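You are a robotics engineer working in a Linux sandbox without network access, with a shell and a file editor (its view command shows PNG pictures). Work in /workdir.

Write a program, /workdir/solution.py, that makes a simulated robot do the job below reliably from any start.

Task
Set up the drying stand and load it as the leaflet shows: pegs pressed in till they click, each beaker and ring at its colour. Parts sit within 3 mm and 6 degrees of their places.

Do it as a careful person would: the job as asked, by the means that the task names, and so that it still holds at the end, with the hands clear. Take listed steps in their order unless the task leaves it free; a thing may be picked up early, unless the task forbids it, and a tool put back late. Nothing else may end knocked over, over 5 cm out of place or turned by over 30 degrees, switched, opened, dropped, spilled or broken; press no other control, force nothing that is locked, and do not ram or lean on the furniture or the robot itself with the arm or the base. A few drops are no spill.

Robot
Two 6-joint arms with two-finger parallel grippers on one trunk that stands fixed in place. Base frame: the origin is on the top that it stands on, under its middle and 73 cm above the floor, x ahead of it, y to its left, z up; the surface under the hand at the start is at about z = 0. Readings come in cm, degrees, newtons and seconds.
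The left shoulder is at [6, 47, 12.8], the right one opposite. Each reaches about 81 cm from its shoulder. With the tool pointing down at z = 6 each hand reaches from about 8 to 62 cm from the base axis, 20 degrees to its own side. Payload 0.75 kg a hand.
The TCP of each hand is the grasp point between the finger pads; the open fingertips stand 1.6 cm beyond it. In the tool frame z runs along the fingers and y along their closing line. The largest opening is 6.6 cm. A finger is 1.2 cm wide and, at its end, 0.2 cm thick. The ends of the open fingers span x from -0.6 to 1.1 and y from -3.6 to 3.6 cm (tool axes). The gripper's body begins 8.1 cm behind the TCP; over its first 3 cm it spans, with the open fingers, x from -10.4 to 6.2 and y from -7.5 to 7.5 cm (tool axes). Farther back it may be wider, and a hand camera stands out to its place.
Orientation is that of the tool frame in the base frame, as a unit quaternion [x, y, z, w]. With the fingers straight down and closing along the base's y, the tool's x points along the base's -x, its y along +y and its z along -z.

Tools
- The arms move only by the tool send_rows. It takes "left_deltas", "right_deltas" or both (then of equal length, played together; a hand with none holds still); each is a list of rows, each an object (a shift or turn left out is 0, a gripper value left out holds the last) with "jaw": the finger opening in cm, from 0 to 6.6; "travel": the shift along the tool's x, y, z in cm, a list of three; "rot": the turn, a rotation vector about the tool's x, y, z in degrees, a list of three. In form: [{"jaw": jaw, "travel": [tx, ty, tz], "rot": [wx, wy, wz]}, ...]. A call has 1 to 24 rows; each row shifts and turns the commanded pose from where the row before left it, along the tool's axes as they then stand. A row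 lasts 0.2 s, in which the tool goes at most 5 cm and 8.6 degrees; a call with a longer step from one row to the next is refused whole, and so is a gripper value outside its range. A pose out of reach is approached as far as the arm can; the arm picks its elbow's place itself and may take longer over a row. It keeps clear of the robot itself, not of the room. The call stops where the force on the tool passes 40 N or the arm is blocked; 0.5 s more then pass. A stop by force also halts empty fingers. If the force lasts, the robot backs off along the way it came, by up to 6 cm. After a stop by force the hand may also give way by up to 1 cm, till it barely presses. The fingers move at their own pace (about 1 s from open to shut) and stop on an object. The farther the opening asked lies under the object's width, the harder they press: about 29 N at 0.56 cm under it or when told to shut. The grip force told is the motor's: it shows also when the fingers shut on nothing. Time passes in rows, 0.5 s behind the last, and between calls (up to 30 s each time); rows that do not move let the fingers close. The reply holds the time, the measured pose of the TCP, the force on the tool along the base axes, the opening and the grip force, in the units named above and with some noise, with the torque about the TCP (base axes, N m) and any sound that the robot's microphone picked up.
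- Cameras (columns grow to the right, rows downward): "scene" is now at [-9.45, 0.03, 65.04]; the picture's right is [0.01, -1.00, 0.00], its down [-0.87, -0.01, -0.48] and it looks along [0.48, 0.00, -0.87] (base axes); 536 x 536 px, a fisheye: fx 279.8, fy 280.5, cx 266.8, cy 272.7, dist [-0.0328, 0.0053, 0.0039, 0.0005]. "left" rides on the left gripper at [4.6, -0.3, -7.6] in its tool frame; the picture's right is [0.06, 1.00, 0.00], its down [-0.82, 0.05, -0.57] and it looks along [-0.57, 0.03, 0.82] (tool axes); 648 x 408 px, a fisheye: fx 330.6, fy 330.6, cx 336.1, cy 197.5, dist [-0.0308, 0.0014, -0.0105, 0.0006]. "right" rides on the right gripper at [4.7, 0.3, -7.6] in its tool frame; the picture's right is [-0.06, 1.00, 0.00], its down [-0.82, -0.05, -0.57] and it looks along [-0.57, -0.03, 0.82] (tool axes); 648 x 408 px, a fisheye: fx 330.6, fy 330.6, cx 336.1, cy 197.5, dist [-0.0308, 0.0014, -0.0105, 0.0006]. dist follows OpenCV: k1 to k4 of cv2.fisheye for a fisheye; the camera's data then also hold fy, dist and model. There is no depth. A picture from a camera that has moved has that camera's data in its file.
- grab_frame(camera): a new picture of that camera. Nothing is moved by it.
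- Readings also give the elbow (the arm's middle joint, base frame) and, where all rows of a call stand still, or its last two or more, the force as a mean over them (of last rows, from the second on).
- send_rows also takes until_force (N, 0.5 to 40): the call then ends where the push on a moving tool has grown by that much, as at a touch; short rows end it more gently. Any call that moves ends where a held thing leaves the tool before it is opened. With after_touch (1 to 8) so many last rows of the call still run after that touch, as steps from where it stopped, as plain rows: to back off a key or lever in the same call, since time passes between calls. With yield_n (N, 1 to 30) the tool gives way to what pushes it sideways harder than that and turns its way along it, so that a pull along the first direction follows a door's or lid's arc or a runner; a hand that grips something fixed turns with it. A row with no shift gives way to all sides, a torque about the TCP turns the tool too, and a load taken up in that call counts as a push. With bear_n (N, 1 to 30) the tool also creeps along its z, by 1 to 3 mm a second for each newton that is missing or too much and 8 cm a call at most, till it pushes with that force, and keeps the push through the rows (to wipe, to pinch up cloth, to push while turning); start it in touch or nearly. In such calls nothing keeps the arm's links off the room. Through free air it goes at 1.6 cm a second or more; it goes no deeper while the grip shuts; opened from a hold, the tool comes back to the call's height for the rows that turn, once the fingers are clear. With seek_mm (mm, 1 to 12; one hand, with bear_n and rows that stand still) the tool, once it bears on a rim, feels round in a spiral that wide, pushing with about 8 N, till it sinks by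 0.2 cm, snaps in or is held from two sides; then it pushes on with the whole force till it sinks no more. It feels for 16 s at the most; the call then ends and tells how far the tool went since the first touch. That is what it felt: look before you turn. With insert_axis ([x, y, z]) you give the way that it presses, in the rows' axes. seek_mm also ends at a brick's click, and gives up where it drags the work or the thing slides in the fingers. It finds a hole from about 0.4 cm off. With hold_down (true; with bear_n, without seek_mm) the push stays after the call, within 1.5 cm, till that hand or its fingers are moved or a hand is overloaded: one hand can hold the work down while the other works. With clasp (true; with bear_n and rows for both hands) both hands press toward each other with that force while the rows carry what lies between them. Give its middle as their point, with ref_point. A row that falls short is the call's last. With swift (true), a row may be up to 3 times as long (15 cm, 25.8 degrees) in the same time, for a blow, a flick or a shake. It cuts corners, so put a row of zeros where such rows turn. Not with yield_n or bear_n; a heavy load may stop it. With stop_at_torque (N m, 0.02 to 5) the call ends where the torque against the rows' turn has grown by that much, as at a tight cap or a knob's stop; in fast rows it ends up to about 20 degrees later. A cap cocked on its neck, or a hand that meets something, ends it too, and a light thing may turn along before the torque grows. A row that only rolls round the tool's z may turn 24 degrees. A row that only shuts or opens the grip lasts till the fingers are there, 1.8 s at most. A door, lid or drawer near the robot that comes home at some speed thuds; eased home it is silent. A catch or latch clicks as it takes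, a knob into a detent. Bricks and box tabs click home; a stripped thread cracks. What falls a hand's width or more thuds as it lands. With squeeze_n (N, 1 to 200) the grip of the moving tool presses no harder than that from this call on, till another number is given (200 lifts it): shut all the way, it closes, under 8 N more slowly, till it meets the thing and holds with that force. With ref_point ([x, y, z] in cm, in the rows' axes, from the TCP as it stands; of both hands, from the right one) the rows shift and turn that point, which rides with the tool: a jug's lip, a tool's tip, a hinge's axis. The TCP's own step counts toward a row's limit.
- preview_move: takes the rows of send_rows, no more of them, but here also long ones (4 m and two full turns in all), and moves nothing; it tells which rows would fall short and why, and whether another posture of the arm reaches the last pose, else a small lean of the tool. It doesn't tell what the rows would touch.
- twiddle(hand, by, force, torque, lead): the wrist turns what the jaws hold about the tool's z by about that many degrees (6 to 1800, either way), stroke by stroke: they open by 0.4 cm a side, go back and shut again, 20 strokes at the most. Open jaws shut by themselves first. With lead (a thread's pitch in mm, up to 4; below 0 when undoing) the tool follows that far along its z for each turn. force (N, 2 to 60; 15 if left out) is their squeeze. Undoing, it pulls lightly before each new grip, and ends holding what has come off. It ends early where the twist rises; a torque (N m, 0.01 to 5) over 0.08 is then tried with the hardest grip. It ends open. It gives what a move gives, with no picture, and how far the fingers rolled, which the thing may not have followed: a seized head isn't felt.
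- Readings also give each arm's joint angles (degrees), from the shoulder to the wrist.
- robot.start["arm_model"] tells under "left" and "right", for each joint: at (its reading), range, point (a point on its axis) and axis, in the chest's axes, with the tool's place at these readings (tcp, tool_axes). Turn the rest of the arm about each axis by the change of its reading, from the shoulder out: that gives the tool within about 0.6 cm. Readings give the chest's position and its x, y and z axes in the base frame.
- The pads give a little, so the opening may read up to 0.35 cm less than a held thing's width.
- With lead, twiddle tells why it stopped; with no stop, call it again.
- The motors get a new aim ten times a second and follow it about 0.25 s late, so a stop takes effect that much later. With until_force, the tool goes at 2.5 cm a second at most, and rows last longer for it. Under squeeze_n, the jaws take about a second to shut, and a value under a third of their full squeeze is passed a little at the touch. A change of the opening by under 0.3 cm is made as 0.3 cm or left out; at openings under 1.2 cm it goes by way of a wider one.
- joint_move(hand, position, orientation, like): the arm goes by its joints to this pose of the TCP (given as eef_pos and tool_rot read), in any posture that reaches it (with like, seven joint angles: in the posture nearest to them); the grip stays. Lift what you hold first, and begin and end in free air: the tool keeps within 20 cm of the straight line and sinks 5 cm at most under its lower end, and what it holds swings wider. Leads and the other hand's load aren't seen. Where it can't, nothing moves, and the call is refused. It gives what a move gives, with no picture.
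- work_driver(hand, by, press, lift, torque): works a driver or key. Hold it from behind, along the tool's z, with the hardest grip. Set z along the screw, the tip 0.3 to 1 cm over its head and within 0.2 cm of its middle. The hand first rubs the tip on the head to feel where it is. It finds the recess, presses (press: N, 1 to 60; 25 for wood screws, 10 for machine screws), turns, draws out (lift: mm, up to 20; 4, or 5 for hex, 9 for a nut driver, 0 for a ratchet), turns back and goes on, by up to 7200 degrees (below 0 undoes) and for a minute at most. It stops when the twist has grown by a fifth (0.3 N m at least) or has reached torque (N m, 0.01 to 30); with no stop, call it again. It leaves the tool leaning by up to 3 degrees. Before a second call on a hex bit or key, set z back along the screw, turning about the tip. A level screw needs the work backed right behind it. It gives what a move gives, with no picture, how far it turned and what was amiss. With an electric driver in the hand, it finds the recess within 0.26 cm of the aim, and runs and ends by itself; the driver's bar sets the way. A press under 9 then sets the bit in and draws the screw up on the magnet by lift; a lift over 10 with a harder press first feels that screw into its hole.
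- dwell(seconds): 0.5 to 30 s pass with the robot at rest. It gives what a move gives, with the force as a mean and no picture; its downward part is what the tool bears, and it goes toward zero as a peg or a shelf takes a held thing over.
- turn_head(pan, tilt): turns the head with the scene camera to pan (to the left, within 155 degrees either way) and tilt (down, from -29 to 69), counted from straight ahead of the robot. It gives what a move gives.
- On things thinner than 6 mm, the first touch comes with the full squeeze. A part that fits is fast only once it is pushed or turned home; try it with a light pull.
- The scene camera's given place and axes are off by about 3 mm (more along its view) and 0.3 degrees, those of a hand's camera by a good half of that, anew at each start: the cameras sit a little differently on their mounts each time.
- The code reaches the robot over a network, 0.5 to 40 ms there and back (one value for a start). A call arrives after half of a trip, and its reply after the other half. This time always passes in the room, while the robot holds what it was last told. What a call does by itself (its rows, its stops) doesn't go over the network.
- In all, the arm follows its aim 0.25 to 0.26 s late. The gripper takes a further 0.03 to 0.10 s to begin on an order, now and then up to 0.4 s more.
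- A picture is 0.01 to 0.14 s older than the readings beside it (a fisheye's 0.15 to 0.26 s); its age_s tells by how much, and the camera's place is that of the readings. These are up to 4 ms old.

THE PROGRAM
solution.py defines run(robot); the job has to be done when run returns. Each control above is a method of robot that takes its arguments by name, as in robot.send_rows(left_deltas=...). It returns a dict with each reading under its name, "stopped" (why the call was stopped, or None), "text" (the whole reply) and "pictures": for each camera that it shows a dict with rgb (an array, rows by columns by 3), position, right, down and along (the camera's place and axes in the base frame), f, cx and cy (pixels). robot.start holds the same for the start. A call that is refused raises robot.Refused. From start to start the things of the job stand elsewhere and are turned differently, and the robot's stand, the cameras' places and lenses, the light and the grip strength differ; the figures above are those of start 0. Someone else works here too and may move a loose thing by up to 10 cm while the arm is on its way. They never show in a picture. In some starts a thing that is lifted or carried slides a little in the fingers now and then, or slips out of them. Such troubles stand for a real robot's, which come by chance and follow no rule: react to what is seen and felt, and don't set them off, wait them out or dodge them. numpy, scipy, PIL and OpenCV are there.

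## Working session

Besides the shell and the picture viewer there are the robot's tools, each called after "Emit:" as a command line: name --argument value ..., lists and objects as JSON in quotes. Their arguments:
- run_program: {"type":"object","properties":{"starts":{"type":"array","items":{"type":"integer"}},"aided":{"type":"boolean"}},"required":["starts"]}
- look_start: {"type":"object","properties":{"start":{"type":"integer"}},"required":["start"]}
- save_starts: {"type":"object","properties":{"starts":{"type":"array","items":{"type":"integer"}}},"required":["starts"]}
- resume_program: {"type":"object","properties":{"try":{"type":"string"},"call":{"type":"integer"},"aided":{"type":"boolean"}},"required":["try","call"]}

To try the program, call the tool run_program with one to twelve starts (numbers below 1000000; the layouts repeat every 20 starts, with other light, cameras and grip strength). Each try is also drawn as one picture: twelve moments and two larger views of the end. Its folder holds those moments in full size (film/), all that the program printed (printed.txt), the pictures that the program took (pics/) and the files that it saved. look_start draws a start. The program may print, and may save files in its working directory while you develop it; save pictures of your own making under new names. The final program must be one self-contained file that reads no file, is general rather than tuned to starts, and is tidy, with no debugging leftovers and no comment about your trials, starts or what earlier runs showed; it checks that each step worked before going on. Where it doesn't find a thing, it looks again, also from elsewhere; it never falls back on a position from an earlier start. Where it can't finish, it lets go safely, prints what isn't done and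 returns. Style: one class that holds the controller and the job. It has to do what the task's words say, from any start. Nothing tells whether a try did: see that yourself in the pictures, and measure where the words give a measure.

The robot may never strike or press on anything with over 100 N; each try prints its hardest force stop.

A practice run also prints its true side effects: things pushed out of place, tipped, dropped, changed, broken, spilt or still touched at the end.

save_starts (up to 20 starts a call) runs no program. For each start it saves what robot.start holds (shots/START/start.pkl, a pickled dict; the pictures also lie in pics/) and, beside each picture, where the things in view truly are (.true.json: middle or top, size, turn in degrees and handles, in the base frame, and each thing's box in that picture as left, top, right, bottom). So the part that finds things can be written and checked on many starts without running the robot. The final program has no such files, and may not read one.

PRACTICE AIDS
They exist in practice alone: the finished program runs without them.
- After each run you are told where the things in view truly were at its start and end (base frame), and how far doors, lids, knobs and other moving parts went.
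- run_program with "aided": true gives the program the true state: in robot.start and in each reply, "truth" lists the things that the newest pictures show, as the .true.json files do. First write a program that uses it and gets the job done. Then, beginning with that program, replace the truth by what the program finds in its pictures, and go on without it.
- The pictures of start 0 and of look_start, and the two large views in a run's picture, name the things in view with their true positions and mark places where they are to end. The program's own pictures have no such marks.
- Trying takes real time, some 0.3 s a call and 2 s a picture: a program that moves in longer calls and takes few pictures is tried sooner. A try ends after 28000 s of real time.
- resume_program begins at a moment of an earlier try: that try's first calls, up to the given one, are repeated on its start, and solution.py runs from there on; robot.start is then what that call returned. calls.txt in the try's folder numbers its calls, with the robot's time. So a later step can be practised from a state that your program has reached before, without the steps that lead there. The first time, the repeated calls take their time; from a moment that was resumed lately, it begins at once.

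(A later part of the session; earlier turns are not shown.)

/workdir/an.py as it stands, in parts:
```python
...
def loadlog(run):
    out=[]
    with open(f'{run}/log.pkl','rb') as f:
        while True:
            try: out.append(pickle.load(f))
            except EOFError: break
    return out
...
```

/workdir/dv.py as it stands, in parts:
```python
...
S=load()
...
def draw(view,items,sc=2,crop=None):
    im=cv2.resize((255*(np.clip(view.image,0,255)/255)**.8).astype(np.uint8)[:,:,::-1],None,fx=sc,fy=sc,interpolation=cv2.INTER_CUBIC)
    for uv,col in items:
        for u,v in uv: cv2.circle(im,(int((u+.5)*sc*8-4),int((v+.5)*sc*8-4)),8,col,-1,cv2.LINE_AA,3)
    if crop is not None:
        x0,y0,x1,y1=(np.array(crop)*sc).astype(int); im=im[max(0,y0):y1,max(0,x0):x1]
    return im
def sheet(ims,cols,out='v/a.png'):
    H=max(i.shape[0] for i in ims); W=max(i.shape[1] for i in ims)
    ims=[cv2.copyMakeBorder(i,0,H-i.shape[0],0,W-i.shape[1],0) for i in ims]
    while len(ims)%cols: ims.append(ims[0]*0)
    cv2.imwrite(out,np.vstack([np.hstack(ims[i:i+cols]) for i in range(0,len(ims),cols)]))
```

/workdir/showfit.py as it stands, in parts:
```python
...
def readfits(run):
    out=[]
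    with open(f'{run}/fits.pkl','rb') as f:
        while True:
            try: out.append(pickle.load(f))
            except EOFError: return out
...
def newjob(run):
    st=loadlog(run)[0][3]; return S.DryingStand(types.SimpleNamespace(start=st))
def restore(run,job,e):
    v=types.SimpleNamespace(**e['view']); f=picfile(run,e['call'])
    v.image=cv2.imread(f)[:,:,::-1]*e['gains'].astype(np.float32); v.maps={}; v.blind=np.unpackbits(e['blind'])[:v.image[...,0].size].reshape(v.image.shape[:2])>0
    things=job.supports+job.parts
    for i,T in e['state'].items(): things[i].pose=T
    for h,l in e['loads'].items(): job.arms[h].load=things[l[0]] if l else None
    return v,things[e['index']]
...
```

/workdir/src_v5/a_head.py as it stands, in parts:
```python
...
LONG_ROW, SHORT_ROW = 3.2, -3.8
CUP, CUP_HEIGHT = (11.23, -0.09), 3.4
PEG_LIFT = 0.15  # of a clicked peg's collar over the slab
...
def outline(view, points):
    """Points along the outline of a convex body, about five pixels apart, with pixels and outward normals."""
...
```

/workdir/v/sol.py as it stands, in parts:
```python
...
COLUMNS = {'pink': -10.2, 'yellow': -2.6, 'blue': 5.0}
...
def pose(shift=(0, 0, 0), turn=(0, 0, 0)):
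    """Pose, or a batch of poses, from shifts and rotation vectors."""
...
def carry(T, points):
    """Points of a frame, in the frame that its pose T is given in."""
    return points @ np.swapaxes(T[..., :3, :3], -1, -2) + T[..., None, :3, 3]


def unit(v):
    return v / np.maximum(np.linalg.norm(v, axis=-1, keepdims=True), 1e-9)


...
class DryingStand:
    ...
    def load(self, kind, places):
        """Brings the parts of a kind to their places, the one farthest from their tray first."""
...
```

```bash
cd /workdir && for s in 41 53 44; do echo "=== $s"; awk '/PICK brush/{f=1} f' runs/014_start$s/dbg.txt | head -75 | cut -c1-170; done
```

```text
=== 41
PICK brush right 35 4.1
[483 right]
   sight brush 1.00 29 [ 2.54 -1.31 -2.34 -0.3  -0.02  0.  ]
   glide [-0.27 -1.96  0.45] [4.8, 9.0, -2.3]
   creep 10.8 [-0.21 -1.57  1.11] [4.8, 9.0, -2.3] 0.0
   creep 9.8 [-0.28 -0.53  0.39] [5.0, 10.0, -2.8] 0.0
   creep 6.5 [-0.17  0.23 -0.15] [4.8, 9.0, -2.7] 0.0
   creep 4.0 [-0.33  0.37 -0.23] [4.3, 9.0, -3.2] 0.0
   creep 0.6 [-0.57  0.1  -0.02] [5.2, 9.1, -2.8] 0.0
   gripped 1.15 29.9
   (state 489 )
   glide [0.61 1.06 0.66] [1.1, 2.1, -6.2]
[491 right]
   hold brush 1.00 61 [-0.3   0.54  0.82 -0.19  0.18 -0.  ] 1.15
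[494 right]
   hold brush 0.97 56 [ 0.78 -0.26 -0.02  0.24  0.96  0.  ] 1.15
   sight stand 1.00 33 [ 0.09 -0.34 -0.04 -0.02  0.04  0.08]
   glide [-0.38  0.12  3.58] [9.5, 12.1, -2.0]
   creep 2.9 [-0.19  0.48  0.  ] [9.5, 12.1, -2.0] 0.0
   creep 3.1 [-0.91 -0.19  0.  ] [7.7, 10.0, -0.8] 0.0
   creep 1.1 [-0.35  0.21  0.  ] [7.9, 9.7, -0.6] 0.0
[498 right]
   hold brush 1.00 48 [ 0.65 -0.19  0.17  0.16  0.23 -0.  ] 1.15
   sight stand 1.00 38 [ 0.04  0.21  0.04 -0.01  0.03  0.04]
   creep 37.8 [-0.63 -0.06  0.  ] [7.9, 9.7, -0.6] 0.0
   creep 37.2 [-1.17 -0.16  0.  ] [6.9, 8.4, 0.1] 0.0
   creep 36.3 [ 0.48 -1.28  0.  ] [5.4, 7.5, -0.2] 0.0
   creep 35.0 [ 1.   -0.07  0.  ] [6.7, 8.0, -0.4] 0.0
   creep 34.1 [ 0.7  -0.13  0.  ] [5.8, 8.3, 0.1] 0.0
   creep 34.0 [ 0.08 -0.16  0.  ] [4.0, 6.0, 1.1] 0.0
   creep 32.3 [-0.32 -0.08  0.  ] [3.4, 4.3, 1.8] 0.0
   creep 31.6 [-0.42 -0.13  0.  ] [1.4, 3.1, 3.9] 0.0
   creep 30.4 [-1.14 -0.9   0.  ] [0.4, 0.1, 5.2] 1.6
   creep 30.0 [-1.52 -1.32  0.  ] [1.9, 3.2, 4.7] 0.4
   creep 29.7 [-1.74 -1.4   0.  ] [3.0, 3.4, 5.4] 0.9
   creep 28.9 [-2.13 -1.31  0.  ] [7.1, 7.5, 5.0] 1.3
   creep 26.6 [-1.79 -0.17  0.  ] [9.5, 10.1, 3.9] 0.0
   creep 22.9 [-0.04  1.82  0.  ] [8.3, 8.2, 2.3] 0.0
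   creep 22.7 [0.11 2.02 0.  ] [6.6, 5.4, 2.5] 0.0
   creep 22.7 [0.1  2.03 0.  ] [3.5, 3.5, 3.1] 0.0
   creep 22.6 [0.15 1.94 0.  ] [0.9, -4.4, 2.3] 0.0
   creep 21.1 [0.21 1.46 0.  ] [-1.9, -4.7, 3.5] 0.0
   creep 19.9 [0.28 1.44 0.  ] [-3.6, -6.5, 2.4] 0.0
   creep 17.6 [0.19 1.18 0.  ] [-3.6, -7.5, 3.0] 0.0
   creep 16.3 [-0.4   1.23  0.  ] [-3.4, -6.2, 1.2] 0.0
   creep 14.6 [-0.13  0.9   0.  ] [-3.4, -6.6, 1.8] 0.0
   creep 12.3 [-0.3   0.76  0.  ] [-2.5, -7.4, 4.5] 1.0
   creep 10.1 [-0.74  0.78  0.  ] [-3.1, -8.0, 4.7] 1.1
   creep 8.9 [-0.84  0.23  0.  ] [-1.0, -5.0, 6.0] 0.8
   creep 8.3 [-1.01 -0.5   0.  ] [1.2, -2.4, 6.7] 1.1
   creep 7.4 [-1.41 -0.82  0.  ] [1.1, -2.4, 6.9] 1.8
   creep 7.1 [-1.59 -1.14  0.  ] [3.8, 1.0, 6.7] 0.5
   creep 7.0 [-1.92 -1.46  0.  ] [5.7, 2.6, 7.6] 0.9
   creep 6.8 [-2.21 -1.8   0.  ] [7.5, 5.7, 8.0] 1.3
   creep 6.7 [-2.45 -2.05  0.  ] [10.8, 9.3, 7.7] 1.8
   creep 6.7 [-2.8  -2.31  0.  ] [16.5, 15.0, 5.5] 2.2
   creep 6.7 [-2.78 -0.48  0.  ] [16.9, 15.9, 5.4] 2.7
   creep 6.9 [-2.29  0.37  0.  ] [17.6, 15.2, 6.4] 3.1
   creep 7.0 [-2.15  0.73  0.  ] [18.0, 14.4, 6.7] 3.5
   creep 7.3 [-2.16  1.11  0.  ] [17.4, 15.8, 7.4] 4.0
   creep 7.2 [-2.22  1.17  0.  ] [18.0, 15.3, 7.7] 4.4
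   creep 7.2 [-2.32  1.06  0.  ] [17.8, 13.8, 7.9] 4.9
   creep 7.2 [-2.4   1.09  0.  ] [17.3, 13.9, 8.7] 5.3
   creep 7.3 [-2.45  0.92  0.  ] [17.4, 13.1, 9.6] 5.7
   creep 7.3 [-2.67  0.81  0.  ] [19.6, 14.7, 9.7] 6.2
   creep 7.2 [-2.82  0.98  0.  ] [19.2, 15.3, 9.8] 6.6
Setback: the brush did not go into its place
   (state 540 )
   (state 540 )
   glide [29.24 -9.57 17.69] [3.7, 4.6, -5.1]
   glide [-0.12  1.23  1.48] [1.7, 3.0, -5.2]
[543 right]
   hold brush 0.93 54 [ 2.68 -0.41 -0.1  -0.1   0.05 -0.  ] 1.12
[545 right]
   hold brush 0.95 56 [ 0.05  0.11 -0.33  0.11 -0.1   0.  ] 1.12
=== 53
PICK brush right 40 4.9
[464 right]
   sight brush 1.00 32 [-1.74 -6.76 -1.92  0.02 -0.24  0.  ]
   glide [-1.79 -0.12 -0.76] [9.3, 4.6, -2.6]
   creep 11.7 [-0.72 -0.37  0.55] [9.3, 4.6, -2.6] 0.0
   creep 10.2 [-0.56 -0.15  0.44] [10.0, 4.8, -2.1] 0.0
   creep 6.7 [-0.44 -0.61  0.28] [8.7, 3.0, -2.8] 0.0
   creep 4.9 [ 0.26  0.03 -0.21] [9.6, 4.0, -2.4] 0.0
   creep 1.2 [ 0.3   0.17 -0.23] [8.6, 4.2, -2.6] 0.0
   gripped 1.13 28.5
   (state 470 )
   glide [ 0.78 -0.14  1.27] [2.1, 0.7, -8.4]
[472 right]
   hold brush 1.00 63 [ 0.97  2.71  1.28  0.42 -0.29 -0.  ] 1.13
[475 right]
   hold brush 0.89 57 [ 0.    0.43 -0.16 -0.44 -0.06  0.  ] 1.13
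   sight stand 0.83 58 [ 0.2  -0.01  0.55 -0.02  0.07  0.16]
   glide [ 0.93 -0.21  1.01] [0.5, 13.6, -0.6]
   creep 5.5 [0.38 0.2  0.  ] [0.5, 13.6, -0.6] 0.0
   creep 4.7 [ 0.03 -0.46  0.  ] [0.5, 11.8, -0.2] 0.0
   creep 2.0 [-0.57 -0.49  0.  ] [-0.2, 7.6, 0.6] 0.0
   creep 0.5 [-0.51  0.28  0.  ] [0.2, 9.6, 1.3] 0.0
[480 right]
   hold brush 0.93 52 [-0.18 -0.58  0.29 -0.25  0.16 -0.  ] 1.13
   sight stand 0.80 61 [ 0.13 -0.96  0.04 -0.04 -0.11  0.1 ]
   creep 37.0 [-1.24  1.4   0.  ] [0.2, 9.6, 1.3] 0.0
   creep 36.6 [-0.86  0.92  0.  ] [0.1, 5.8, 0.5] 0.0
   creep 36.6 [-0.82  0.83  0.  ] [-0.5, -0.6, 0.9] 0.0
   creep 36.3 [-0.75  0.3   0.  ] [0.0, -1.8, 1.3] 0.0
   creep 36.0 [ 0.15 -1.02  0.  ] [0.7, -1.8, 2.1] 0.0
   creep 34.3 [-0.02 -1.46  0.  ] [0.4, 2.1, 4.3] 1.7
   creep 32.4 [ 0.   -0.15  0.  ] [0.5, 2.0, 3.0] 0.0
   creep 31.4 [-0.07 -0.02  0.  ] [0.1, 5.8, 8.4] 3.1
   creep 31.4 [-0.38 -0.26  0.  ] [-0.4, 8.0, 11.8] 6.2
   creep 31.3 [-1.54 -1.7   0.  ] [-0.8, 7.2, 16.5] 9.3
   creep 31.3 [-1.77 -1.72  0.  ] [-0.7, 8.3, 18.0] 0.9
   creep 30.9 [-2.36 -1.1   0.  ] [0.9, 8.2, 18.6] 1.8
   creep 30.9 [-2.47 -0.61  0.  ] [0.5, 9.5, 18.2] 2.6
   creep 31.0 [-2.97 -0.06  0.  ] [0.8, 9.2, 20.0] 3.5
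   creep 31.0 [-2.95 -0.04  0.  ] [1.9, 5.9, 20.0] 4.4
   creep 31.0 [-2.83  0.12  0.  ] [3.4, 7.7, 20.4] 5.3
   creep 30.9 [-2.46  0.34  0.  ] [3.4, 6.8, 21.8] 6.2
   creep 30.9 [-1.85  0.71  0.  ] [4.1, 5.7, 21.9] 7.1
Setback: the brush did not go into its place
   (state 498 )
   (state 498 )
   glide [10.64  1.54 17.16] [0.1, 3.5, -6.3]
   glide [ 1.33 -0.4  -0.41] [0.3, 7.0, -3.6]
[501 right]
   hold brush 0.89 57 [ 0.86  0.79  0.5  -0.43 -0.27 -0.  ] 1.1
[503 right]
   hold brush 0.91 58 [-0.31 -0.36 -0.12 -0.08  0.03 -0.  ] 1.1
   sight stand 0.88 88 [-0.25  0.94  0.05  0.04  0.06 -0.12]
   glide [-0.6  -1.11 -1.49] [-0.3, 0.0, 3.1]
   creep 8.0 [-0.55 -1.57  0.  ] [-0.3, 0.0, 3.1] 0.0
   creep 7.0 [-0.6  -0.68  0.  ] [-0.3, 1.3, 3.2] 0.0
   creep 4.5 [-0.71  0.2   0.  ] [-1.1, 0.6, 3.4] 0.0
   creep 2.4 [-0.75  0.1   0.  ] [-0.4, 1.7, 3.6] 0.0
   creep -0.3 [-1.11  0.13  0.  ] [-0.2, 2.3, 3.0] 0.0
[509 right]
   hold brush 0.91 48 [-0.41 -0.49  0.29 -0.09  0.31 -0.  ] 1.1
   sight stand 0.84 69 [ 0.08 -0.44 -0.43 -0.06  0.05  0.06]
   creep 37.1 [-1.52  0.99  0.  ] [-0.2, 2.3, 3.0] 0.0
   creep 35.1 [-1.49  1.21  0.  ] [-0.3, -2.6, 2.1] 0.0
   creep 34.8 [0.21 0.95 0.  ] [-0.7, -2.8, 1.7] 0.0
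   creep 31.8 [0.49 0.76 0.  ] [0.9, -5.9, 2.2] 0.0
   creep 31.8 [0.45 0.71 0.  ] [-0.7, -6.2, 5.3] 2.0
   creep 31.8 [0.15 0.25 0.  ] [-0.7, -3.3, 10.1] 4.3
   creep 31.8 [-0.94 -1.09  0.  ] [-1.2, 1.1, 15.2] 7.4
Setback: the brush did not go into its place
   (state 516 )
   (state 516 )
   glide [ 0.74  0.73 10.06] [0.8, 2.3, -6.1]
   glide [-0.24  0.08 -1.37] [0.4, 5.5, -4.9]
[519 right]
=== 44
PICK brush right 40 4.9
[515 right]
   sight brush 1.00 31 [ 3.93 -0.55 -1.63 -0.03  0.    0.  ]
   glide [-1.88 -1.67 -1.82] [6.0, 10.4, -2.5]
   creep 12.6 [-1.91 -0.08  0.18] [6.0, 10.4, -2.5] 0.0
   creep 12.1 [-1.63 -0.11  0.18] [6.0, 9.3, -1.1] 0.0
   creep 10.8 [-0.16 -0.1   0.09] [6.4, 9.8, -2.3] 0.0
   creep 7.4 [ 0.92 -0.29  0.19] [5.8, 8.7, -2.5] 0.0
   creep 6.0 [ 0.95 -0.72  0.55] [5.8, 9.7, -1.2] 0.0
   creep 4.6 [ 0.19 -0.38  0.31] [4.5, 9.0, -1.8] 0.0
   creep 1.8 [-0.12 -0.19  0.16] [4.9, 8.8, -1.2] 0.0
   creep 0.1 [-0.29 -0.06  0.07] [5.1, 8.9, -1.7] 0.0
   gripped 1.16 32.3
   (state 524 )
   glide [1.   1.09 0.97] [-0.3, -0.8, -7.4]
[526 right]
   hold brush 1.00 65 [-0.94  0.07  1.17 -0.07 -0.05 -0.  ] 1.16
[528 right]
   hold brush 1.00 64 [-0.19  0.03  0.14  0.18 -0.38 -0.  ] 1.16
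   sight stand 1.00 45 [ 0.14  0.61  0.43 -0.01  0.    0.01]
   glide [-0.75 -1.24 -3.79] [0.5, 3.3, 3.3]
   creep 10.3 [-1.2  -1.14  0.  ] [0.5, 3.3, 3.3] 0.0
   creep 5.7 [-0.69  0.85  0.  ] [0.5, 7.6, 2.5] 0.0
   creep 5.5 [-0.2   0.21  0.  ] [0.3, 3.2, 3.6] 0.0
   creep 2.4 [ 0.11 -0.66  0.  ] [0.5, 4.7, 4.1] 3.0
   creep 0.2 [ 0.   -0.48  0.  ] [0.9, 3.2, 4.7] 2.1
[534 right]
   hold brush 1.00 50 [ 0.58  0.42 -0.19  0.1   0.08 -0.  ] 1.16
   sight stand 1.00 55 [-0.1  -0.04 -0.46 -0.04  0.05  0.06]
   creep 37.0 [-0.57 -0.36  0.  ] [0.9, 3.2, 4.7] 0.0
   creep 34.8 [-0.14 -0.83  0.  ] [0.0, 2.5, 4.4] 2.6
   creep 32.4 [-0.3  -0.29  0.  ] [1.5, 3.3, 3.2] 0.0
   creep 29.5 [-0.45  1.02  0.  ] [1.6, 2.9, 4.5] 3.0
   creep 29.0 [-0.49  1.37  0.  ] [0.5, 0.7, 7.5] 1.4
   creep 28.0 [-0.83  1.5   0.  ] [-0.6, -4.4, 7.1] 2.3
   creep 26.9 [-0.99  1.93  0.  ] [-1.3, -6.7, 7.2] 0.9
   creep 22.3 [-0.5   1.92  0.  ] [-1.3, -8.3, 2.4] 0.0
   creep 20.3 [-0.45  2.06  0.  ] [-0.6, -13.6, 0.8] 0.0
   creep 18.7 [-0.44  1.94  0.  ] [-1.9, -19.8, 0.4] 0.0
   creep 17.4 [-0.6   1.73  0.  ] [-1.6, -20.5, 0.4] 0.0
   creep 16.6 [-0.47  1.49  0.  ] [-1.8, -21.1, 1.1] 0.0
   creep 15.5 [-0.94  1.38  0.  ] [-2.1, -22.9, 2.1] 0.0
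   creep 15.0 [-0.92  1.34  0.  ] [-2.4, -22.4, 2.0] 0.0
   creep 14.4 [-0.02  0.15  0.  ] [-2.2, -23.6, 4.5] 0.9
   creep 11.7 [ 0.7  -0.02  0.  ] [-2.1, -20.5, 5.5] 3.0
   creep 11.4 [ 0.99 -0.55  0.  ] [-2.5, -12.4, 7.9] 2.5
   creep 10.6 [ 1.11 -0.53  0.  ] [-4.2, -10.9, 10.9] 3.9
   creep 10.3 [ 1.13 -0.5   0.  ] [-4.5, -3.8, 13.0] 1.1
   creep 9.9 [ 1.03 -0.49  0.  ] [-4.8, -3.8, 14.1] 2.2
   creep 9.6 [ 0.94 -0.62  0.  ] [-5.7, -4.4, 15.3] 3.6
   creep 9.4 [ 1.2  -0.61  0.  ] [-5.3, -4.3, 16.6] 5.0
   creep 7.9 [ 1.35 -0.75  0.  ] [-6.2, -1.4, 19.1] 0.9
   creep 7.7 [ 1.27 -0.82  0.  ] [-6.4, -2.4, 18.5] 0.9
   creep 7.4 [ 1.29 -0.84  0.  ] [-6.3, -4.9, 17.9] 1.7
   creep 7.2 [ 1.17 -0.62  0.  ] [-7.6, -2.6, 21.3] 2.6
   creep 6.9 [ 1.16 -0.65  0.  ] [-8.1, -4.8, 21.9] 3.5
   creep 6.4 [ 0.98 -0.68  0.  ] [-8.7, -2.4, 22.7] 4.3
   creep 6.0 [ 1.01 -0.63  0.  ] [-8.0, -5.3, 22.6] 1.2
   creep 5.4 [ 1.02 -0.75  0.  ] [-8.8, -6.6, 23.8] 2.5
   creep 5.0 [ 1.17 -0.68  0.  ] [-9.1, -4.2, 23.8] 3.5
   creep 4.7 [ 1.13 -0.64  0.  ] [-9.5, -5.4, 25.2] 0.9
   creep 4.3 [ 1.1  -0.82  0.  ] [-9.2, -6.7, 25.4] 1.8
   creep 3.3 [ 1.26 -0.61  0.  ] [-9.8, -4.6, 27.3] 2.7
   creep 2.9 [ 1.29 -0.61  0.  ] [-9.8, -7.0, 27.1] 0.9
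   creep 2.2 [ 1.23 -0.39  0.  ] [-10.7, -4.7, 27.9] 1.7
   creep 1.8 [ 0.92 -0.55  0.  ] [-10.0, -5.7, 28.5] 1.0
   creep 0.8 [ 0.75 -0.47  0.  ] [-10.2, -6.9, 28.2] 2.5
   creep -1.0 [ 0.77 -0.38  0.  ] [-10.1, -6.5, 26.5] 1.0
   before read [ 0.46 -0.72  0.01] lean [-0.92 -0.18] e [-1.8   1.93  0.12 -0.42 -1.89  2.06] [-10.1, -6.5, 26.5]
   glide [1.82 1.32 7.15] [-0.7, -18.3, -1.5]
   glide [ 0.99 -0.48  1.93] [-0.6, -13.2, -2.0]
[576 right]
   sight stand 0.92 81 [-0.14  0.11  0.1   0.01 -0.03 -0.05]
   sight brush 0.97 30 [ 3.8  -0.97 -0.97  0.64 -0.04  0.  ]
   PLACED brush True False [ 0.69  3.2  -0.95] lean 0.3
```

```bash
cd /workdir && cat t34.py t29.py score.py; python3 - <<'E'
import pickle
f=open('runs/014_start53/log.pkl','rb')
n,name,kw,d=pickle.load(f)
for t in d['truth']: print(t)
E
```

```text
"""history of true offsets of placed parts against the true stand"""
from dv import *
run=glob.glob('runs/'+sys.argv[1]+'*')[0]; stand=None; last={}
for n,name,kw,d in loadlog(run):
    if not d.get('pictures'): continue
    tr=d.get('truth') or []
    for t in tr:
        if 'base' in t['name']:
            if stand is None or np.linalg.norm(np.subtract(t['centre'],stand['centre']))>.15 or abs(t['yaw']-stand['yaw'])>1: print(n,'STAND',t['centre'],t['yaw'])
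            stand=t
    if stand is None: continue
    T=S.pose(stand['centre'][:2]+[0],np.radians(stand['yaw'])*S.UP)
    for t in tr:
        loc=S.carry(np.linalg.inv(T),np.array(t['centre'],float))[0]; key=None
        if 'peg' in t['name'] and 'tray' not in t['name']:
            for c,x in S.COLUMNS.items():
                y=S.LONG_ROW if 'long' in t['name'] else S.SHORT_ROW
                if np.hypot(loc[0]-x,loc[1]-y)<1: key,m=c+' '+t['name'],loc-[x,y,0]
        elif 'beaker' in t['name'] and 'tray' not in t['name']:
            key,m=t['name'],loc-[S.COLUMNS[t['name'].split()[0]],S.SHORT_ROW if 'ring' in t['name'] else S.LONG_ROW,0]
        if key and np.hypot(*m[:2])<1.5 and t['foot_top_z'][0]<2.3 and any(a in key for a in sys.argv[2:]):
            v=np.r_[m[:2]*10,t['tilt']/2,t['foot_top_z'][1]*10]
            if key not in last or np.abs(v-last[key]).max()>.7: print(n,key,m[:2]*10,t['foot_top_z'],t['tilt']); last[key]=v
from dv import *
run=glob.glob('runs/'+sys.argv[1]+'*')[0]; last={}
for n,name,kw,d in loadlog(run):
    if name!='grab_frame' and 'left_eef_pos' in d: pos=(d['left_eef_pos'],d['right_eef_pos'],d['time'])
    for t in d.get('truth') or []:
        if sys.argv[2] in t['name']:
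            m=np.array(t['centre'])
            if t['name'] not in last or np.linalg.norm(m-last[t['name']][0])>0.3: print(n,t['name'],m,pos,'last seen',last.get(t['name'],(0,0))[1])
            last[t['name']]=(m,n)
"""score.py RUN...: true end state against the true stand (aided runs)"""
from dv import *
def final(run):
    last={}; pegs={}; stand=None
    for n,name,kw,d in loadlog(run):
        if not d.get('pictures'): continue
        tr=d.get('truth') or []
        for t in tr:
            if 'base' in t['name']: stand=t
        if stand is None: continue
        T=S.pose(stand['centre'][:2]+[0],np.radians(stand['yaw'])*S.UP)
        for t in tr:
            loc=S.carry(np.linalg.inv(T),np.array(t['centre'],float))[0]
            if 'peg' in t['name'] and 'tray' not in t['name']:
                for c,x in S.COLUMNS.items():
                    y=S.LONG_ROW if 'long' in t['name'] else S.SHORT_ROW
                    if np.hypot(loc[0]-x,loc[1]-y)<1: last[c+' '+t['name']]=(loc-[x,y,0],t,n)
            elif 'brush' in t['name']: last[t['name']]=(loc-[*S.CUP,0],t,n)
            elif 'beaker' in t['name'] and 'tray' not in t['name']:
                last[t['name']]=(loc-[S.COLUMNS[t['name'].split()[0]],S.SHORT_ROW if 'ring' in t['name'] else S.LONG_ROW,0],t,n)
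    return last
if __name__=='__main__':
    for r in sys.argv[1:]:
        for run in sorted(glob.glob('runs/'+r+'*')):
            print(run)
            for k,(m,t,n) in final(run).items(): print('   %-24s'%k,m[:2]*10,'z',t['foot_top_z'],'tilt',t['tilt'],'call',n)
{'name': 'stone drying stand base', 'centre': [28.8, -2.6, 2.7], 'size': [29.4, 14.4, 5.4], 'yaw': -161.0, 'tilt': 0, 'foot_top_z': [0.0, 5.4]}
{'name': 'pink beaker', 'centre': [38.3, 20.6, 4.6], 'size': [5.2, 5.2, 7.8], 'yaw': -86.0, 'tilt': 0, 'foot_top_z': [0.7, 8.5]}
{'name': 'pink beaker ring', 'centre': [29.4, 27.5, 1.5], 'size': [4.5, 4.5, 1.6], 'yaw': -86.0, 'tilt': 0, 'foot_top_z': [0.7, 2.3]}
{'name': 'yellow beaker', 'centre': [37.2, 35.7, 4.6], 'size': [5.2, 5.2, 7.8], 'yaw': -86.0, 'tilt': 0, 'foot_top_z': [0.7, 8.5]}
{'name': 'yellow beaker ring', 'centre': [29.9, 20.4, 1.5], 'size': [4.5, 4.5, 1.6], 'yaw': -86.0, 'tilt': 0, 'foot_top_z': [0.7, 2.3]}
{'name': 'blue beaker', 'centre': [37.8, 28.2, 4.6], 'size': [5.2, 5.2, 7.8], 'yaw': -86.0, 'tilt': 0, 'foot_top_z': [0.7, 8.5]}
{'name': 'blue beaker ring', 'centre': [28.9, 34.7, 1.5], 'size': [4.5, 4.5, 1.6], 'yaw': -86.0, 'tilt': 0, 'foot_top_z': [0.7, 2.3]}
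{'name': 'small green brush', 'centre': [27.0, -28.5, 6.8], 'size': [2.1, 2.1, 12.2], 'yaw': -90.0, 'tilt': 0, 'foot_top_z': [0.7, 12.9]}
{'name': 'long drying peg', 'centre': [40.0, -22.0, 4.8], 'size': [3.8, 3.8, 7.9], 'yaw': -90.0, 'tilt': 0, 'foot_top_z': [0.9, 8.8]}
{'name': 'short drying peg', 'centre': [34.0, -22.0, 3.6], 'size': [2.9, 2.9, 5.5], 'yaw': -90.0, 'tilt': 0, 'foot_top_z': [0.9, 6.4]}
{'name': 'long drying peg', 'centre': [40.0, -28.5, 4.8], 'size': [3.8, 3.8, 7.9], 'yaw': -90.0, 'tilt': 0, 'foot_top_z': [0.9, 8.8]}
{'name': 'short drying peg', 'centre': [34.0, -28.5, 3.6], 'size': [2.9, 2.9, 5.5], 'yaw': -90.0, 'tilt': 0, 'foot_top_z': [0.9, 6.4]}
{'name': 'long drying peg', 'centre': [40.0, -35.0, 4.8], 'size': [3.8, 3.8, 7.9], 'yaw': -90.0, 'tilt': 0, 'foot_top_z': [0.9, 8.8]}
{'name': 'short drying peg', 'centre': [34.0, -35.0, 3.6], 'size': [2.9, 2.9, 5.5], 'yaw': -90.0, 'tilt': 0, 'foot_top_z': [0.9, 6.4]}
{'name': 'teal peg tray', 'centre': [34.0, -28.5, 1.7], 'size': [21.0, 21.0, 3.4], 'yaw': -90.0, 'tilt': 0, 'foot_top_z': [0.0, 3.5]}
{'name': 'white beaker tray', 'centre': [33.6, 27.9, 0.7], 'size': [23.0, 19.0, 1.4], 'yaw': -86.0, 'tilt': 0, 'foot_top_z': [0.0, 1.5]}
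```

```bash
cd /workdir && cat dv.py showfit.py refit.py | head -120; cat t33.py; ls runs/014_start44 runs/014_start44/pics | head -40
```

```text
"""dev helpers for offline tests"""
import sys, pickle, glob, json, os, time
import numpy as np, cv2
from an import loadlog, frames
np.set_printoptions(precision=2, suppress=True, linewidth=190)
import types
def load():
    m=types.ModuleType('sol'); src=''.join(open(f).read() for f in sorted(glob.glob('/workdir/src/[a-y]_*.py')))
    open('/workdir/v/sol.py','w').write(src)
    exec(compile(src,'/workdir/v/sol.py','exec'),m.__dict__); return m
S=load()
def mkview(p):
    T=np.eye(4); u,_,v=np.linalg.svd(np.array([p['right'],p['down'],p['along']],float).T); T[:3,:3]=u@v; T[:3,3]=p['position']
    return types.SimpleNamespace(image=p['rgb'].astype(np.float32),pose=T,focal=np.array([p['f'],p['fy']]),centre=np.array([p['cx'],p['cy']]),dist=np.array(p['dist']),maps={})
def draw(view,items,sc=2,crop=None):
    im=cv2.resize((255*(np.clip(view.image,0,255)/255)**.8).astype(np.uint8)[:,:,::-1],None,fx=sc,fy=sc,interpolation=cv2.INTER_CUBIC)
    for uv,col in items:
        for u,v in uv: cv2.circle(im,(int((u+.5)*sc*8-4),int((v+.5)*sc*8-4)),8,col,-1,cv2.LINE_AA,3)
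    if crop is not None:
        x0,y0,x1,y1=(np.array(crop)*sc).astype(int); im=im[max(0,y0):y1,max(0,x0):x1]
    return im
def sheet(ims,cols,out='v/a.png'):
    H=max(i.shape[0] for i in ims); W=max(i.shape[1] for i in ims)
    ims=[cv2.copyMakeBorder(i,0,H-i.shape[0],0,W-i.shape[1],0) for i in ims]
    while len(ims)%cols: ims.append(ims[0]*0)
    cv2.imwrite(out,np.vstack([np.hstack(ims[i:i+cols]) for i in range(0,len(ims),cols)]))
"""showfit.py RUN [calls...] : overlays of the logged fits"""
from dv import *
def readfits(run):
    out=[]
    with open(f'{run}/fits.pkl','rb') as f:
        while True:
            try: out.append(pickle.load(f))
            except EOFError: return out
import functools
@functools.cache
def picmap(run):
    files=sorted([f for f in glob.glob(f'{run}/pics/*.png') if not os.path.basename(f).startswith('000')],key=lambda f:int(os.path.basename(f).split('_')[0]))
    return dict(zip([n for n,name,kw,d in loadlog(run) if name=='grab_frame'],files))
def picfile(run,c): return picmap(run)[c]
def newjob(run):
    st=loadlog(run)[0][3]; return S.DryingStand(types.SimpleNamespace(start=st))
def restore(run,job,e):
    v=types.SimpleNamespace(**e['view']); f=picfile(run,e['call'])
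    v.image=cv2.imread(f)[:,:,::-1]*e['gains'].astype(np.float32); v.maps={}; v.blind=np.unpackbits(e['blind'])[:v.image[...,0].size].reshape(v.image.shape[:2])>0
    things=job.supports+job.parts
    for i,T in e['state'].items(): things[i].pose=T
    for h,l in e['loads'].items(): job.arms[h].load=things[l[0]] if l else None
    return v,things[e['index']]
def overlay(job,v,thing,T):
    back,hid=job.layers(v,thing); p,uv,n,c=S.visible_outline(v,thing,T,back,hid)
    if len(p)<2: return []
    o,s=S.find_edges(v.image.astype(np.float32),uv,n,c,2,thing.flatten); g=(abs(o)<1.5)&(s>.15)
    return [(uv[g],(0,255,0)),(uv[~g],(0,0,255))]
if __name__=='__main__':
    run=glob.glob('runs/'+sys.argv[1]+'*')[0]; calls=list(map(int,sys.argv[2:])); job=newjob(run); F=readfits(run); ims=[]
    for c in calls:
        items=[]; txt=[]
        for e in F:
            if e['call']==c:
                v,thing=restore(run,job,e)
                if e['fit']['pose'] is not None: items+=overlay(job,v,thing,e['fit']['pose'])
                txt.append('%s %.2f/%d'%(thing.name,e['fit']['share'],e['fit']['count']))
        if not txt:
            im=cv2.resize(cv2.imread(picfile(run,c)),None,fx=1.5,fy=1.5)
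        else: im=draw(v,items,float(os.environ.get('SC',1.5)))
        cv2.putText(im,str(c)+' '+', '.join(txt)[:100],(5,im.shape[0]-8),0,.55,(0,255,255),2); ims.append(im)
    sheet(ims,int(os.environ.get('COLS',2)))
"""refit.py RUN pattern [calls]: repeats the logged fits with the present code"""
from showfit import *
run=glob.glob('runs/'+sys.argv[1]+'*')[0]; job=newjob(run); calls=list(map(int,sys.argv[3:])); ims=[]
for e in readfits(run):
    thing=(job.supports+job.parts)[e['index']]
    if sys.argv[2] in thing.name and e['view']['camera']!='scene' and (not calls or e['call'] in calls) and e['fit']['pose'] is not None:
        v,thing=restore(run,job,e); v.image=v.image.astype(np.float32); T0=thing.pose
        f=job.measure(v,thing,e['spread']); held=any(thing is a.load for a in job.arms.values())
        print(e['call'],thing.name,'held' if held else 'rest','%.2f/%d -> %.2f/%d'%(e['fit']['share'],e['fit']['count'],f.share,f.count),S.twist(np.linalg.inv(T0)@f.pose)*[10,10,10,57,57,57], (np.linalg.inv(v.tool)@f.pose)[:3,3] if held else '')
        if calls:
            it=overlay(job,v,thing,f.pose); uv=np.vstack([S.outline(v,S.carry(f.pose,p))[1] for _,p in thing.pieces]); ims.append(draw(v,it,float(os.environ.get('SC',1.5)),(*np.maximum(uv.min(0)-25,0),*(uv.max(0)+25))))
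if ims: sheet(ims,int(os.environ.get('COLS',6)))
from showfit import *
run=glob.glob('runs/'+sys.argv[1]+'*')[0]; job=newjob(run); F=readfits(run); ims=[]
for c in map(int,sys.argv[3:]):
    es=[e for e in F if e['call']==c]
    for e in es:
        v,thing=restore(run,job,e)
        if sys.argv[2] in thing.name: last=e
    v,thing=restore(run,job,last); T=last['fit']['pose']
    back,hid=job.layers(v,thing); p,uv,n,cn=S.visible_outline(v,thing,T,back,hid)
    o,s=S.find_edges(v.image.astype(np.float32),uv,n,cn,3,thing.flatten)
    print(c,thing.name,last['fit']['share'],np.round(o,1)[::3],np.round(s,2)[::3])
    m=uv.mean(0); r=int(np.abs(uv-m).max()+14); x0,y0=(m-r).astype(int); x0=max(x0,0); y0=max(y0,0); k=520/(2*r)
    im=cv2.resize(np.clip(v.image[y0:y0+2*r,x0:x0+2*r,::-1],0,255).astype(np.uint8),None,fx=k,fy=k,interpolation=cv2.INTER_CUBIC)
    for u,nn,oo,ss in zip(uv,n,o,s):
        a=((u-[x0,y0]+.5)*k).astype(int); b=((u+oo*nn-[x0,y0]+.5)*k).astype(int)
        cv2.circle(im,tuple(map(int,a)),2,(0,255,0) if abs(oo)<1.5 and ss>.15 else (0,0,255),-1); cv2.line(im,tuple(map(int,a)),tuple(map(int,b)),(255,255,0),1)
    ims.append(im)
sheet(ims,3)
runs/014_start44:
calls.txt
dbg.txt
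film
film.png
fits.pkl
log.pkl
pics
printed.txt
solution.py
state_101.pkl
state_130.pkl
state_139.pkl
state_168.pkl
state_181.pkl
state_202.pkl
state_237.pkl
state_247.pkl
state_279.pkl
state_289.pkl
state_318.pkl
state_330.pkl
state_349.pkl
state_357.pkl
state_375.pkl
state_384.pkl
state_407.pkl
state_41.pkl
state_415.pkl
state_436.pkl
state_445.pkl
state_461.pkl
state_477.pkl
state_481.pkl
state_488.pkl
state_513.pkl
state_524.pkl
state_56.pkl
state_92.pkl
```

```bash
cd /workdir && cat > t40.py <<'E'
"""true brush place in the stand frame, the frame being fitted on the six pegs and the stand's middle"""
from dv import *
out=[]
for run in sorted(glob.glob('runs/0*')):
    try: log=list(loadlog(run))
    except Exception: continue
    for n,name,kw,d in log[::-1]:
        tr=d.get('truth') or []
        if not d.get('pictures'): continue
        st=[t for t in tr if 'base' in t['name']]; br=[t for t in tr if 'brush' in t['name']]
        if not st or not br or br[0]['foot_top_z'][0]!=2.0 or br[0]['tilt']>0: continue
        T=S.pose(st[0]['centre'][:2]+[0],np.radians(st[0]['yaw'])*S.UP)
        A,B=[[0,0]],[[0,0]]
        for t in tr:
            if 'peg' in t['name'] and 'tray' not in t['name']:
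                loc=S.carry(np.linalg.inv(T),np.array(t['centre'],float))[0]
                for c,x in S.COLUMNS.items():
                    y=S.LONG_ROW if 'long' in t['name'] else S.SHORT_ROW
                    if np.hypot(loc[0]-x,loc[1]-y)<1: A.append([x,y]);B.append(loc[:2])
        if len(A)<6: continue
        A=np.array(A)@[1,1j];B=np.array(B)@[1,1j]
        r=np.sum((B-B.mean())*np.conj(A-A.mean())); r/=abs(r)
        b=S.carry(np.linalg.inv(T),np.array(br[0]['centre'],float))[0][:2]@[1,1j]
        p=(b-B.mean())/r+A.mean(); out.append([p.real,p.imag]); print(run,n,len(A),np.round(out[-1],2),np.round(b,2)); break
print(np.mean(out,0),np.std(out,0))
E
python3 t40.py
```

```text
runs/011_start3 1194 7 [11.28  0.  ] (11.24-0j)
runs/013_start22 823 7 [11.4   0.04] (11.34+0.09j)
runs/013_start26 735 7 [11.34  0.06] (11.35-0.01j)
runs/013_start36 617 7 [11.35  0.09] (11.36-0.01j)
runs/014_start44 578 7 [11.3   0.02] (11.3-0.02j)
runs/014_start45 566 7 [11.3   0.05] (11.27+0.12j)
runs/014_start47 506 7 [11.24 -0.13] (11.28-0.01j)
runs/014_start48 543 7 [11.31  0.02] (11.28+0.02j)
runs/014_start51 506 7 [11.32 -0.09] (11.34+0.03j)
[11.32  0.01] [0.04 0.07]
```

```bash
cd /workdir && sed -i 's/^CUP, CUP_HEIGHT = (11.23, -0.09), 3.4/CUP, CUP_HEIGHT = (11.3, 0.0), 3.4/' src/a_head.py && cat > t41.py <<'E'
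from showfit import *
ims=[]
for r,calls in (('014_start44',(515,526,534)),('014_start53',(464,472,480))):
    run='runs/'+r; job=newjob(run); F=readfits(run)
    for c in calls:
        e=[e for e in F if e['call']==c and 'brush' in (job.supports+job.parts)[e['index']].name][0]
        v,thing=restore(run,job,e); T=e['fit']['pose']
        items=[(S.outline(v,S.carry(T,p))[1],(0,0,255)) for _,p in thing.pieces]
        items+=[(S.outline(v,S.carry(s.pose,s.pieces[-1][1]))[1],(255,0,255)) for s in (job.stand,job.peg_tray)]
        uv=items[0][0]; m=uv[:,0].mean()
        ims.append(draw(v,items,1.8,(m-90,0,m+90,408)))
sheet(ims,6)
E
python3 t41.py
```

```text
(no output)
```

View /workdir/v/a.png

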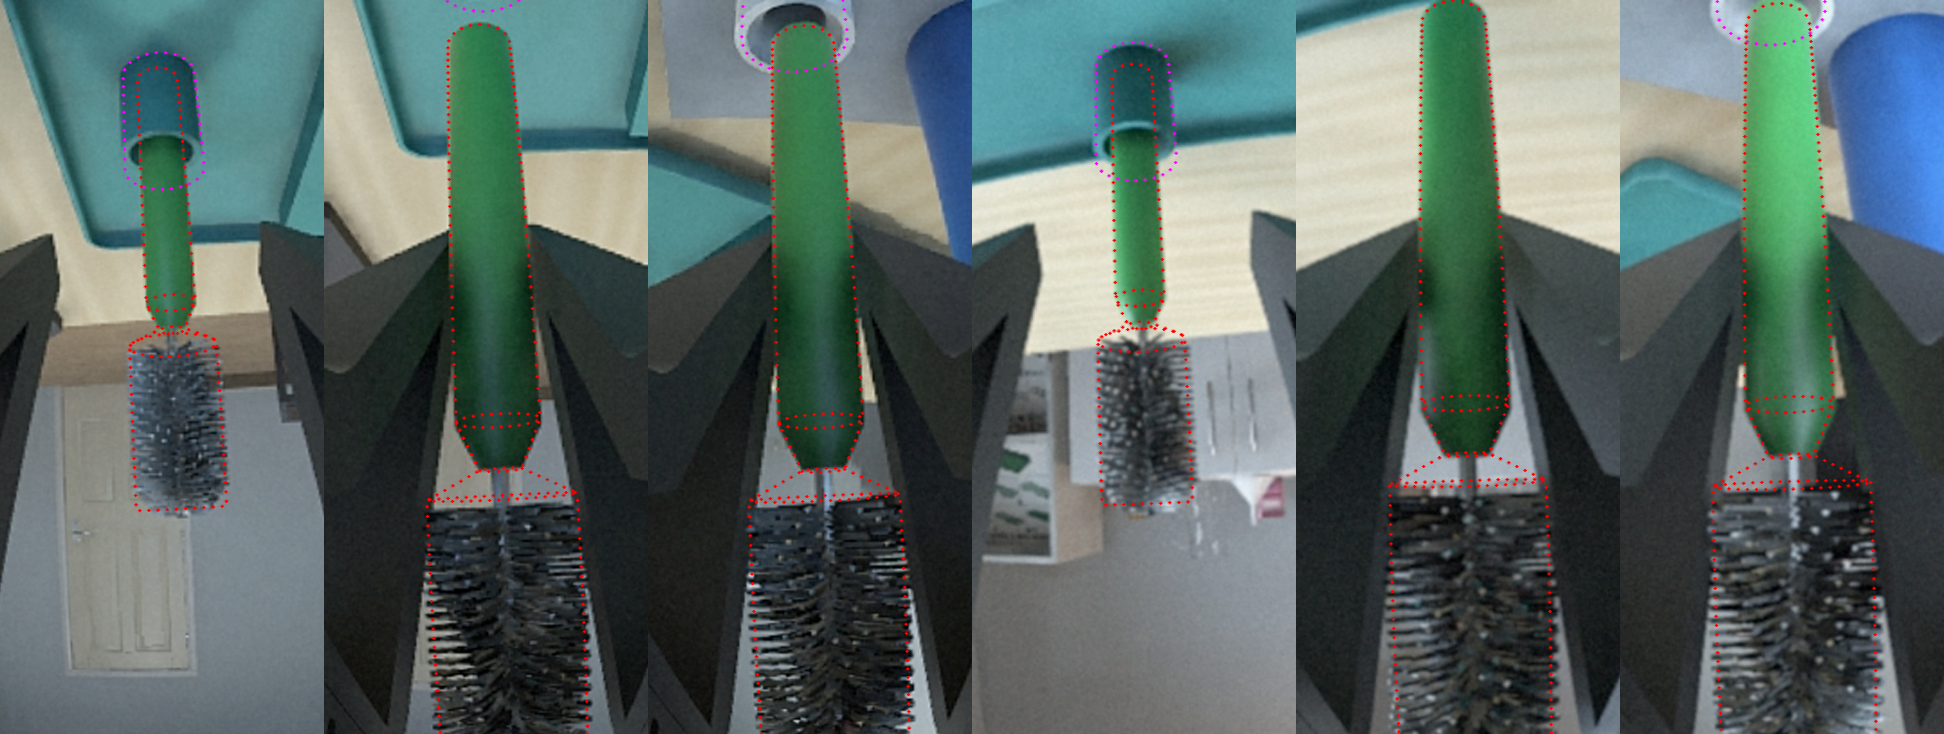

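```bash
cd /workdir && cat > t42.py <<'E'
"""error of the estimated brush place against the stand, in camera terms (right, along level, up)"""
from showfit import *
for run in sorted(glob.glob('runs/013*')+glob.glob('runs/014*')):
    job=newjob(run); F=readfits(run); log={n:d for n,name,kw,d in loadlog(run)}; things=job.supports+job.parts; k=0
    calls=sorted({e['call'] for e in F if things[e['index']].name=='brush' and e['view']['camera']!='scene'})
    allc=sorted({e['call'] for e in F}); stand=None; lastst={}
    for n in sorted(log):
        for t in log[n].get('truth') or []:
            if 'base' in t['name']: stand=t
        lastst[n]=stand
    print(run)
    for c in calls:
        es=[e for e in F if e['call']==c]; nxt=[e for e in F if e['call']>c]
        eb=[e for e in es if things[e['index']].name=='brush'][0]; esd=[e for e in es if things[e['index']].name=='stand']
        held=any(l==[len(things)-1] for l in eb['loads'].values())
        tb=[t for t in log[c].get('truth') or [] if 'brush' in t['name']]
        if not tb or eb['fit']['pose'] is None or not held: continue
        B=eb['fit']['pose']; St=esd[0]['fit']['pose'] if esd and esd[0]['fit']['pose'] is not None else eb['state'][2]
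        Tt=S.pose(lastst[c]['centre'][:2]+[0],np.radians(lastst[c]['yaw'])*S.UP)
        true=S.carry(St@np.linalg.inv(Tt),np.array(tb[0]['centre'],float))[0]
        est=S.carry(B,6.1*S.UP)[0]; cam=eb['view']['pose']; al=S.unit(cam[:3,2]*[1,1,0]); ri=np.cross(al,S.UP)
        if esd: print('  ',c,'err',np.array([(est-true)@ri,(est-true)@al,(est-true)[2]])*10,'lean along %.1f side %.1f'%(B[:3,2]@al*57,B[:3,2]@ri*57),'true tilt',tb[0]['tilt'],'stand %.2f/%d'%(esd[0]['fit']['share'],esd[0]['fit']['count']),'hold',(np.linalg.inv(eb['view']['tool'])@B@S.pose(5.3*S.UP))[:3,3]); k+=1
        if k>3: break
E
python3 t42.py
```

```text
runs/013_start22
   678 err [-0.15  2.12 -1.05] lean along 0.6 side 0.4 true tilt 1 stand 0.92/45 hold [ 0.38 -0.01  0.3 ]
   686 err [-0.03  3.62 -1.58] lean along -0.3 side 0.4 true tilt 1 stand 0.96/54 hold [ 0.35 -0.02  0.33]
runs/013_start26
   704 err [-0.11  0.82 -1.34] lean along 0.5 side 0.4 true tilt 1 stand 1.00/23 hold [0.34 0.05 0.27]
   710 err [ 0.47  1.73 -0.8 ] lean along 0.2 side -0.2 true tilt 1 stand 0.89/31 hold [0.3  0.05 0.31]
runs/013_start30
runs/013_start36
   562 err [-0.74  1.21 -1.2 ] lean along 0.2 side 0.2 true tilt 1 stand 0.78/28 hold [ 0.24 -0.    0.36]
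   567 err [-0.95  1.45 -1.21] lean along 0.1 side -0.3 true tilt 1 stand 0.58/25 hold [0.23 0.01 0.36]
runs/014_start41
   494 err [ 0.09  5.97 -1.98] lean along 1.4 side -0.3 true tilt 0 stand 1.00/33 hold [ 0.14 -0.01  0.36]
   498 err [ 0.45  6.56 -2.17] lean along 0.4 side -0.2 true tilt 1 stand 1.00/38 hold [ 0.06 -0.02  0.4 ]
   545 err [-0.26  4.14 -1.02] lean along -0.0 side -0.0 true tilt 4 stand 0.96/27 hold [-0.13 -0.01  0.59]
   549 err [-0.12  5.32 -1.33] lean along -0.1 side 0.0 true tilt 4 stand 1.00/32 hold [-0.12 -0.01  0.58]
runs/014_start44
   528 err [-0.45  2.47 -1.24] lean along -0.9 side 0.0 true tilt 1 stand 1.00/45 hold [ 0.4  -0.06  0.08]
   534 err [-0.77  2.93 -0.97] lean along -0.2 side 0.4 true tilt 0 stand 1.00/55 hold [ 0.36 -0.03  0.14]
runs/014_start45
   536 err [-0.31  2.8  -2.03] lean along 0.3 side -0.2 true tilt 0 stand 0.90/93 hold [0.29 0.02 0.34]
   543 err [-0.57  3.02 -1.74] lean along -0.2 side 0.3 true tilt 0 stand 0.97/84 hold [ 0.29 -0.01  0.37]
runs/014_start47
   482 err [ 0.11  3.69 -1.07] lean along 0.4 side -0.6 true tilt 1 stand 0.78/62 hold [0.32 0.01 0.01]
   487 err [0.04 5.   0.06] lean along -0.1 side 0.0 true tilt 1 stand 0.77/58 hold [ 0.26 -0.03  0.01]
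runs/014_start48
   514 err [ 0.64  2.29 -0.18] lean along 0.4 side -1.0 true tilt 1 stand 0.86/72 hold [ 0.32 -0.05  0.18]
   520 err [-0.1   2.72  0.19] lean along -0.2 side 0.2 true tilt 0 stand 0.82/59 hold [ 0.32 -0.05  0.21]
runs/014_start49
   490 err [-0.09  3.22 -1.7 ] lean along 0.9 side 0.3 true tilt 1 stand 0.59/19 hold [ 0.15 -0.01  0.54]
   496 err [-0.78  4.12 -1.29] lean along -0.8 side -0.1 true tilt 1 stand 0.53/20 hold [ 0.12 -0.02  0.57]
   502 err [-0.23  3.11 -1.12] lean along 0.0 side -0.0 true tilt 0 stand 0.46/11 hold [ 0.19 -0.02  0.53]
   508 err [ 0.14  3.44 -1.03] lean along 1.3 side 0.0 true tilt 1 stand 0.58/19 hold [ 0.14 -0.    0.53]
runs/014_start51
   480 err [-1.38 -1.6  -0.15] lean along -1.7 side 0.4 true tilt 1 stand 0.76/77 hold [ 0.78  0.01 -0.32]
   485 err [-1.62 -1.98 -0.44] lean along -0.3 side -0.0 true tilt 3 stand 0.69/86 hold [ 0.8   0.01 -0.34]
runs/014_start53
   475 err [ 0.22  3.12 -1.6 ] lean along -1.2 side -0.3 true tilt 1 stand 0.83/58 hold [0.53 0.02 0.11]
   480 err [ 0.84  4.59 -1.99] lean along -0.7 side 0.4 true tilt 1 stand 0.80/61 hold [0.49 0.02 0.11]
   503 err [ 0.12  2.28 -2.24] lean along 0.5 side 0.2 true tilt 1 stand 0.88/88 hold [0.54 0.03 0.02]
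   509 err [ 0.54  3.34 -0.95] lean along 0.2 side 0.2 true tilt 1 stand 0.84/69 hold [0.49 0.03 0.03]
```

```bash
cd /workdir && cat > t43.py <<'E'
"""absolute errors (program frame) of brush and long peg estimates and of the stand, in camera terms"""
from showfit import *
import collections
acc=collections.defaultdict(list)
for run in sorted(glob.glob('runs/013*')+glob.glob('runs/014*')):
    job=newjob(run); F=readfits(run); log={n:d for n,name,kw,d in loadlog(run)}; things=job.supports+job.parts
    e0=[e for e in F if e['view']['camera']!='scene'][-1]
    first=[e for e in F if things[e['index']].name=='long peg'][0]
    st=[t for n in sorted(log) if n<=first['call'] for t in log[n].get('truth') or [] if 'base' in t['name']][-1]
    M=first['state'][2]@np.linalg.inv(S.pose(st['centre'][:2]+[0],np.radians(st['yaw'])*S.UP))
    seen=set(); k=0
    for e in F:
        th=things[e['index']]
        if th.name not in('brush','long peg') or e['view']['camera']=='scene' or e['fit']['pose'] is None or (e['call'],e['index']) in seen or e['fit']['share']<.85: continue
        seen.add((e['call'],e['index']))
        held=any(l==[e['index']] for l in e['loads'].values()); B=e['fit']['pose']; cam=e['view']['pose']
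        est=S.carry(B,(6.1 if th.name=='brush' else 2.64)*S.UP)[0]
        tr=[S.carry(M,np.array(t['centre'],float))[0] for t in log[e['call']].get('truth') or [] if ('brush' if th.name=='brush' else 'long drying') in t['name']]
        if not tr: continue
        true=min(tr,key=lambda p:np.linalg.norm(p-est))
        if np.linalg.norm(true-est)>1.5 or np.linalg.norm(est-cam[:3,3])>19: continue
        al=S.unit(cam[:3,2]*[1,1,0]); ri=np.cross(al,S.UP); near=np.linalg.norm((B-e['state'][2])[:2,3])<14
        if th.name=='brush' and held:
            k+=1
            if k>3: continue
        acc[th.name,held,near].append(np.r_[(est-true)@ri*10,(est-true)@al*10,(est-true)[2]*10,np.degrees(np.arccos(-cam[2,2]))])
for k,v in acc.items(): print(k,len(v),np.mean(v,0),np.std(v,0))
E
python3 t43.py
```

```text
('long peg', False, np.False_) 36 [ 0.18 -1.36 -0.18 39.2 ] [0.51 1.47 0.59 5.92]
('long peg', True, np.False_) 35 [ 0.11 -1.32 -0.77 38.19] [0.57 1.57 0.54 5.49]
('long peg', True, np.True_) 60 [ 0.08 -0.78 -0.64 38.83] [0.53 0.6  0.38 6.15]
('long peg', False, np.True_) 35 [-0.06 -0.46 -0.68 39.46] [0.53 0.53 0.45 6.62]
('brush', False, np.False_) 11 [ 0.87  3.13 -2.97 72.13] [1.48 2.6  1.09 4.17]
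('brush', True, np.False_) 11 [ 0.43  2.02 -1.72 71.12] [1.4  1.4  0.89 4.39]
('brush', True, np.True_) 22 [-0.05  2.51 -1.16 70.88] [0.56 1.7  0.49 4.68]
('brush', False, np.True_) 10 [-0.25  2.85 -1.79 65.23] [ 0.58  2.84  1.67 13.9 ]
```

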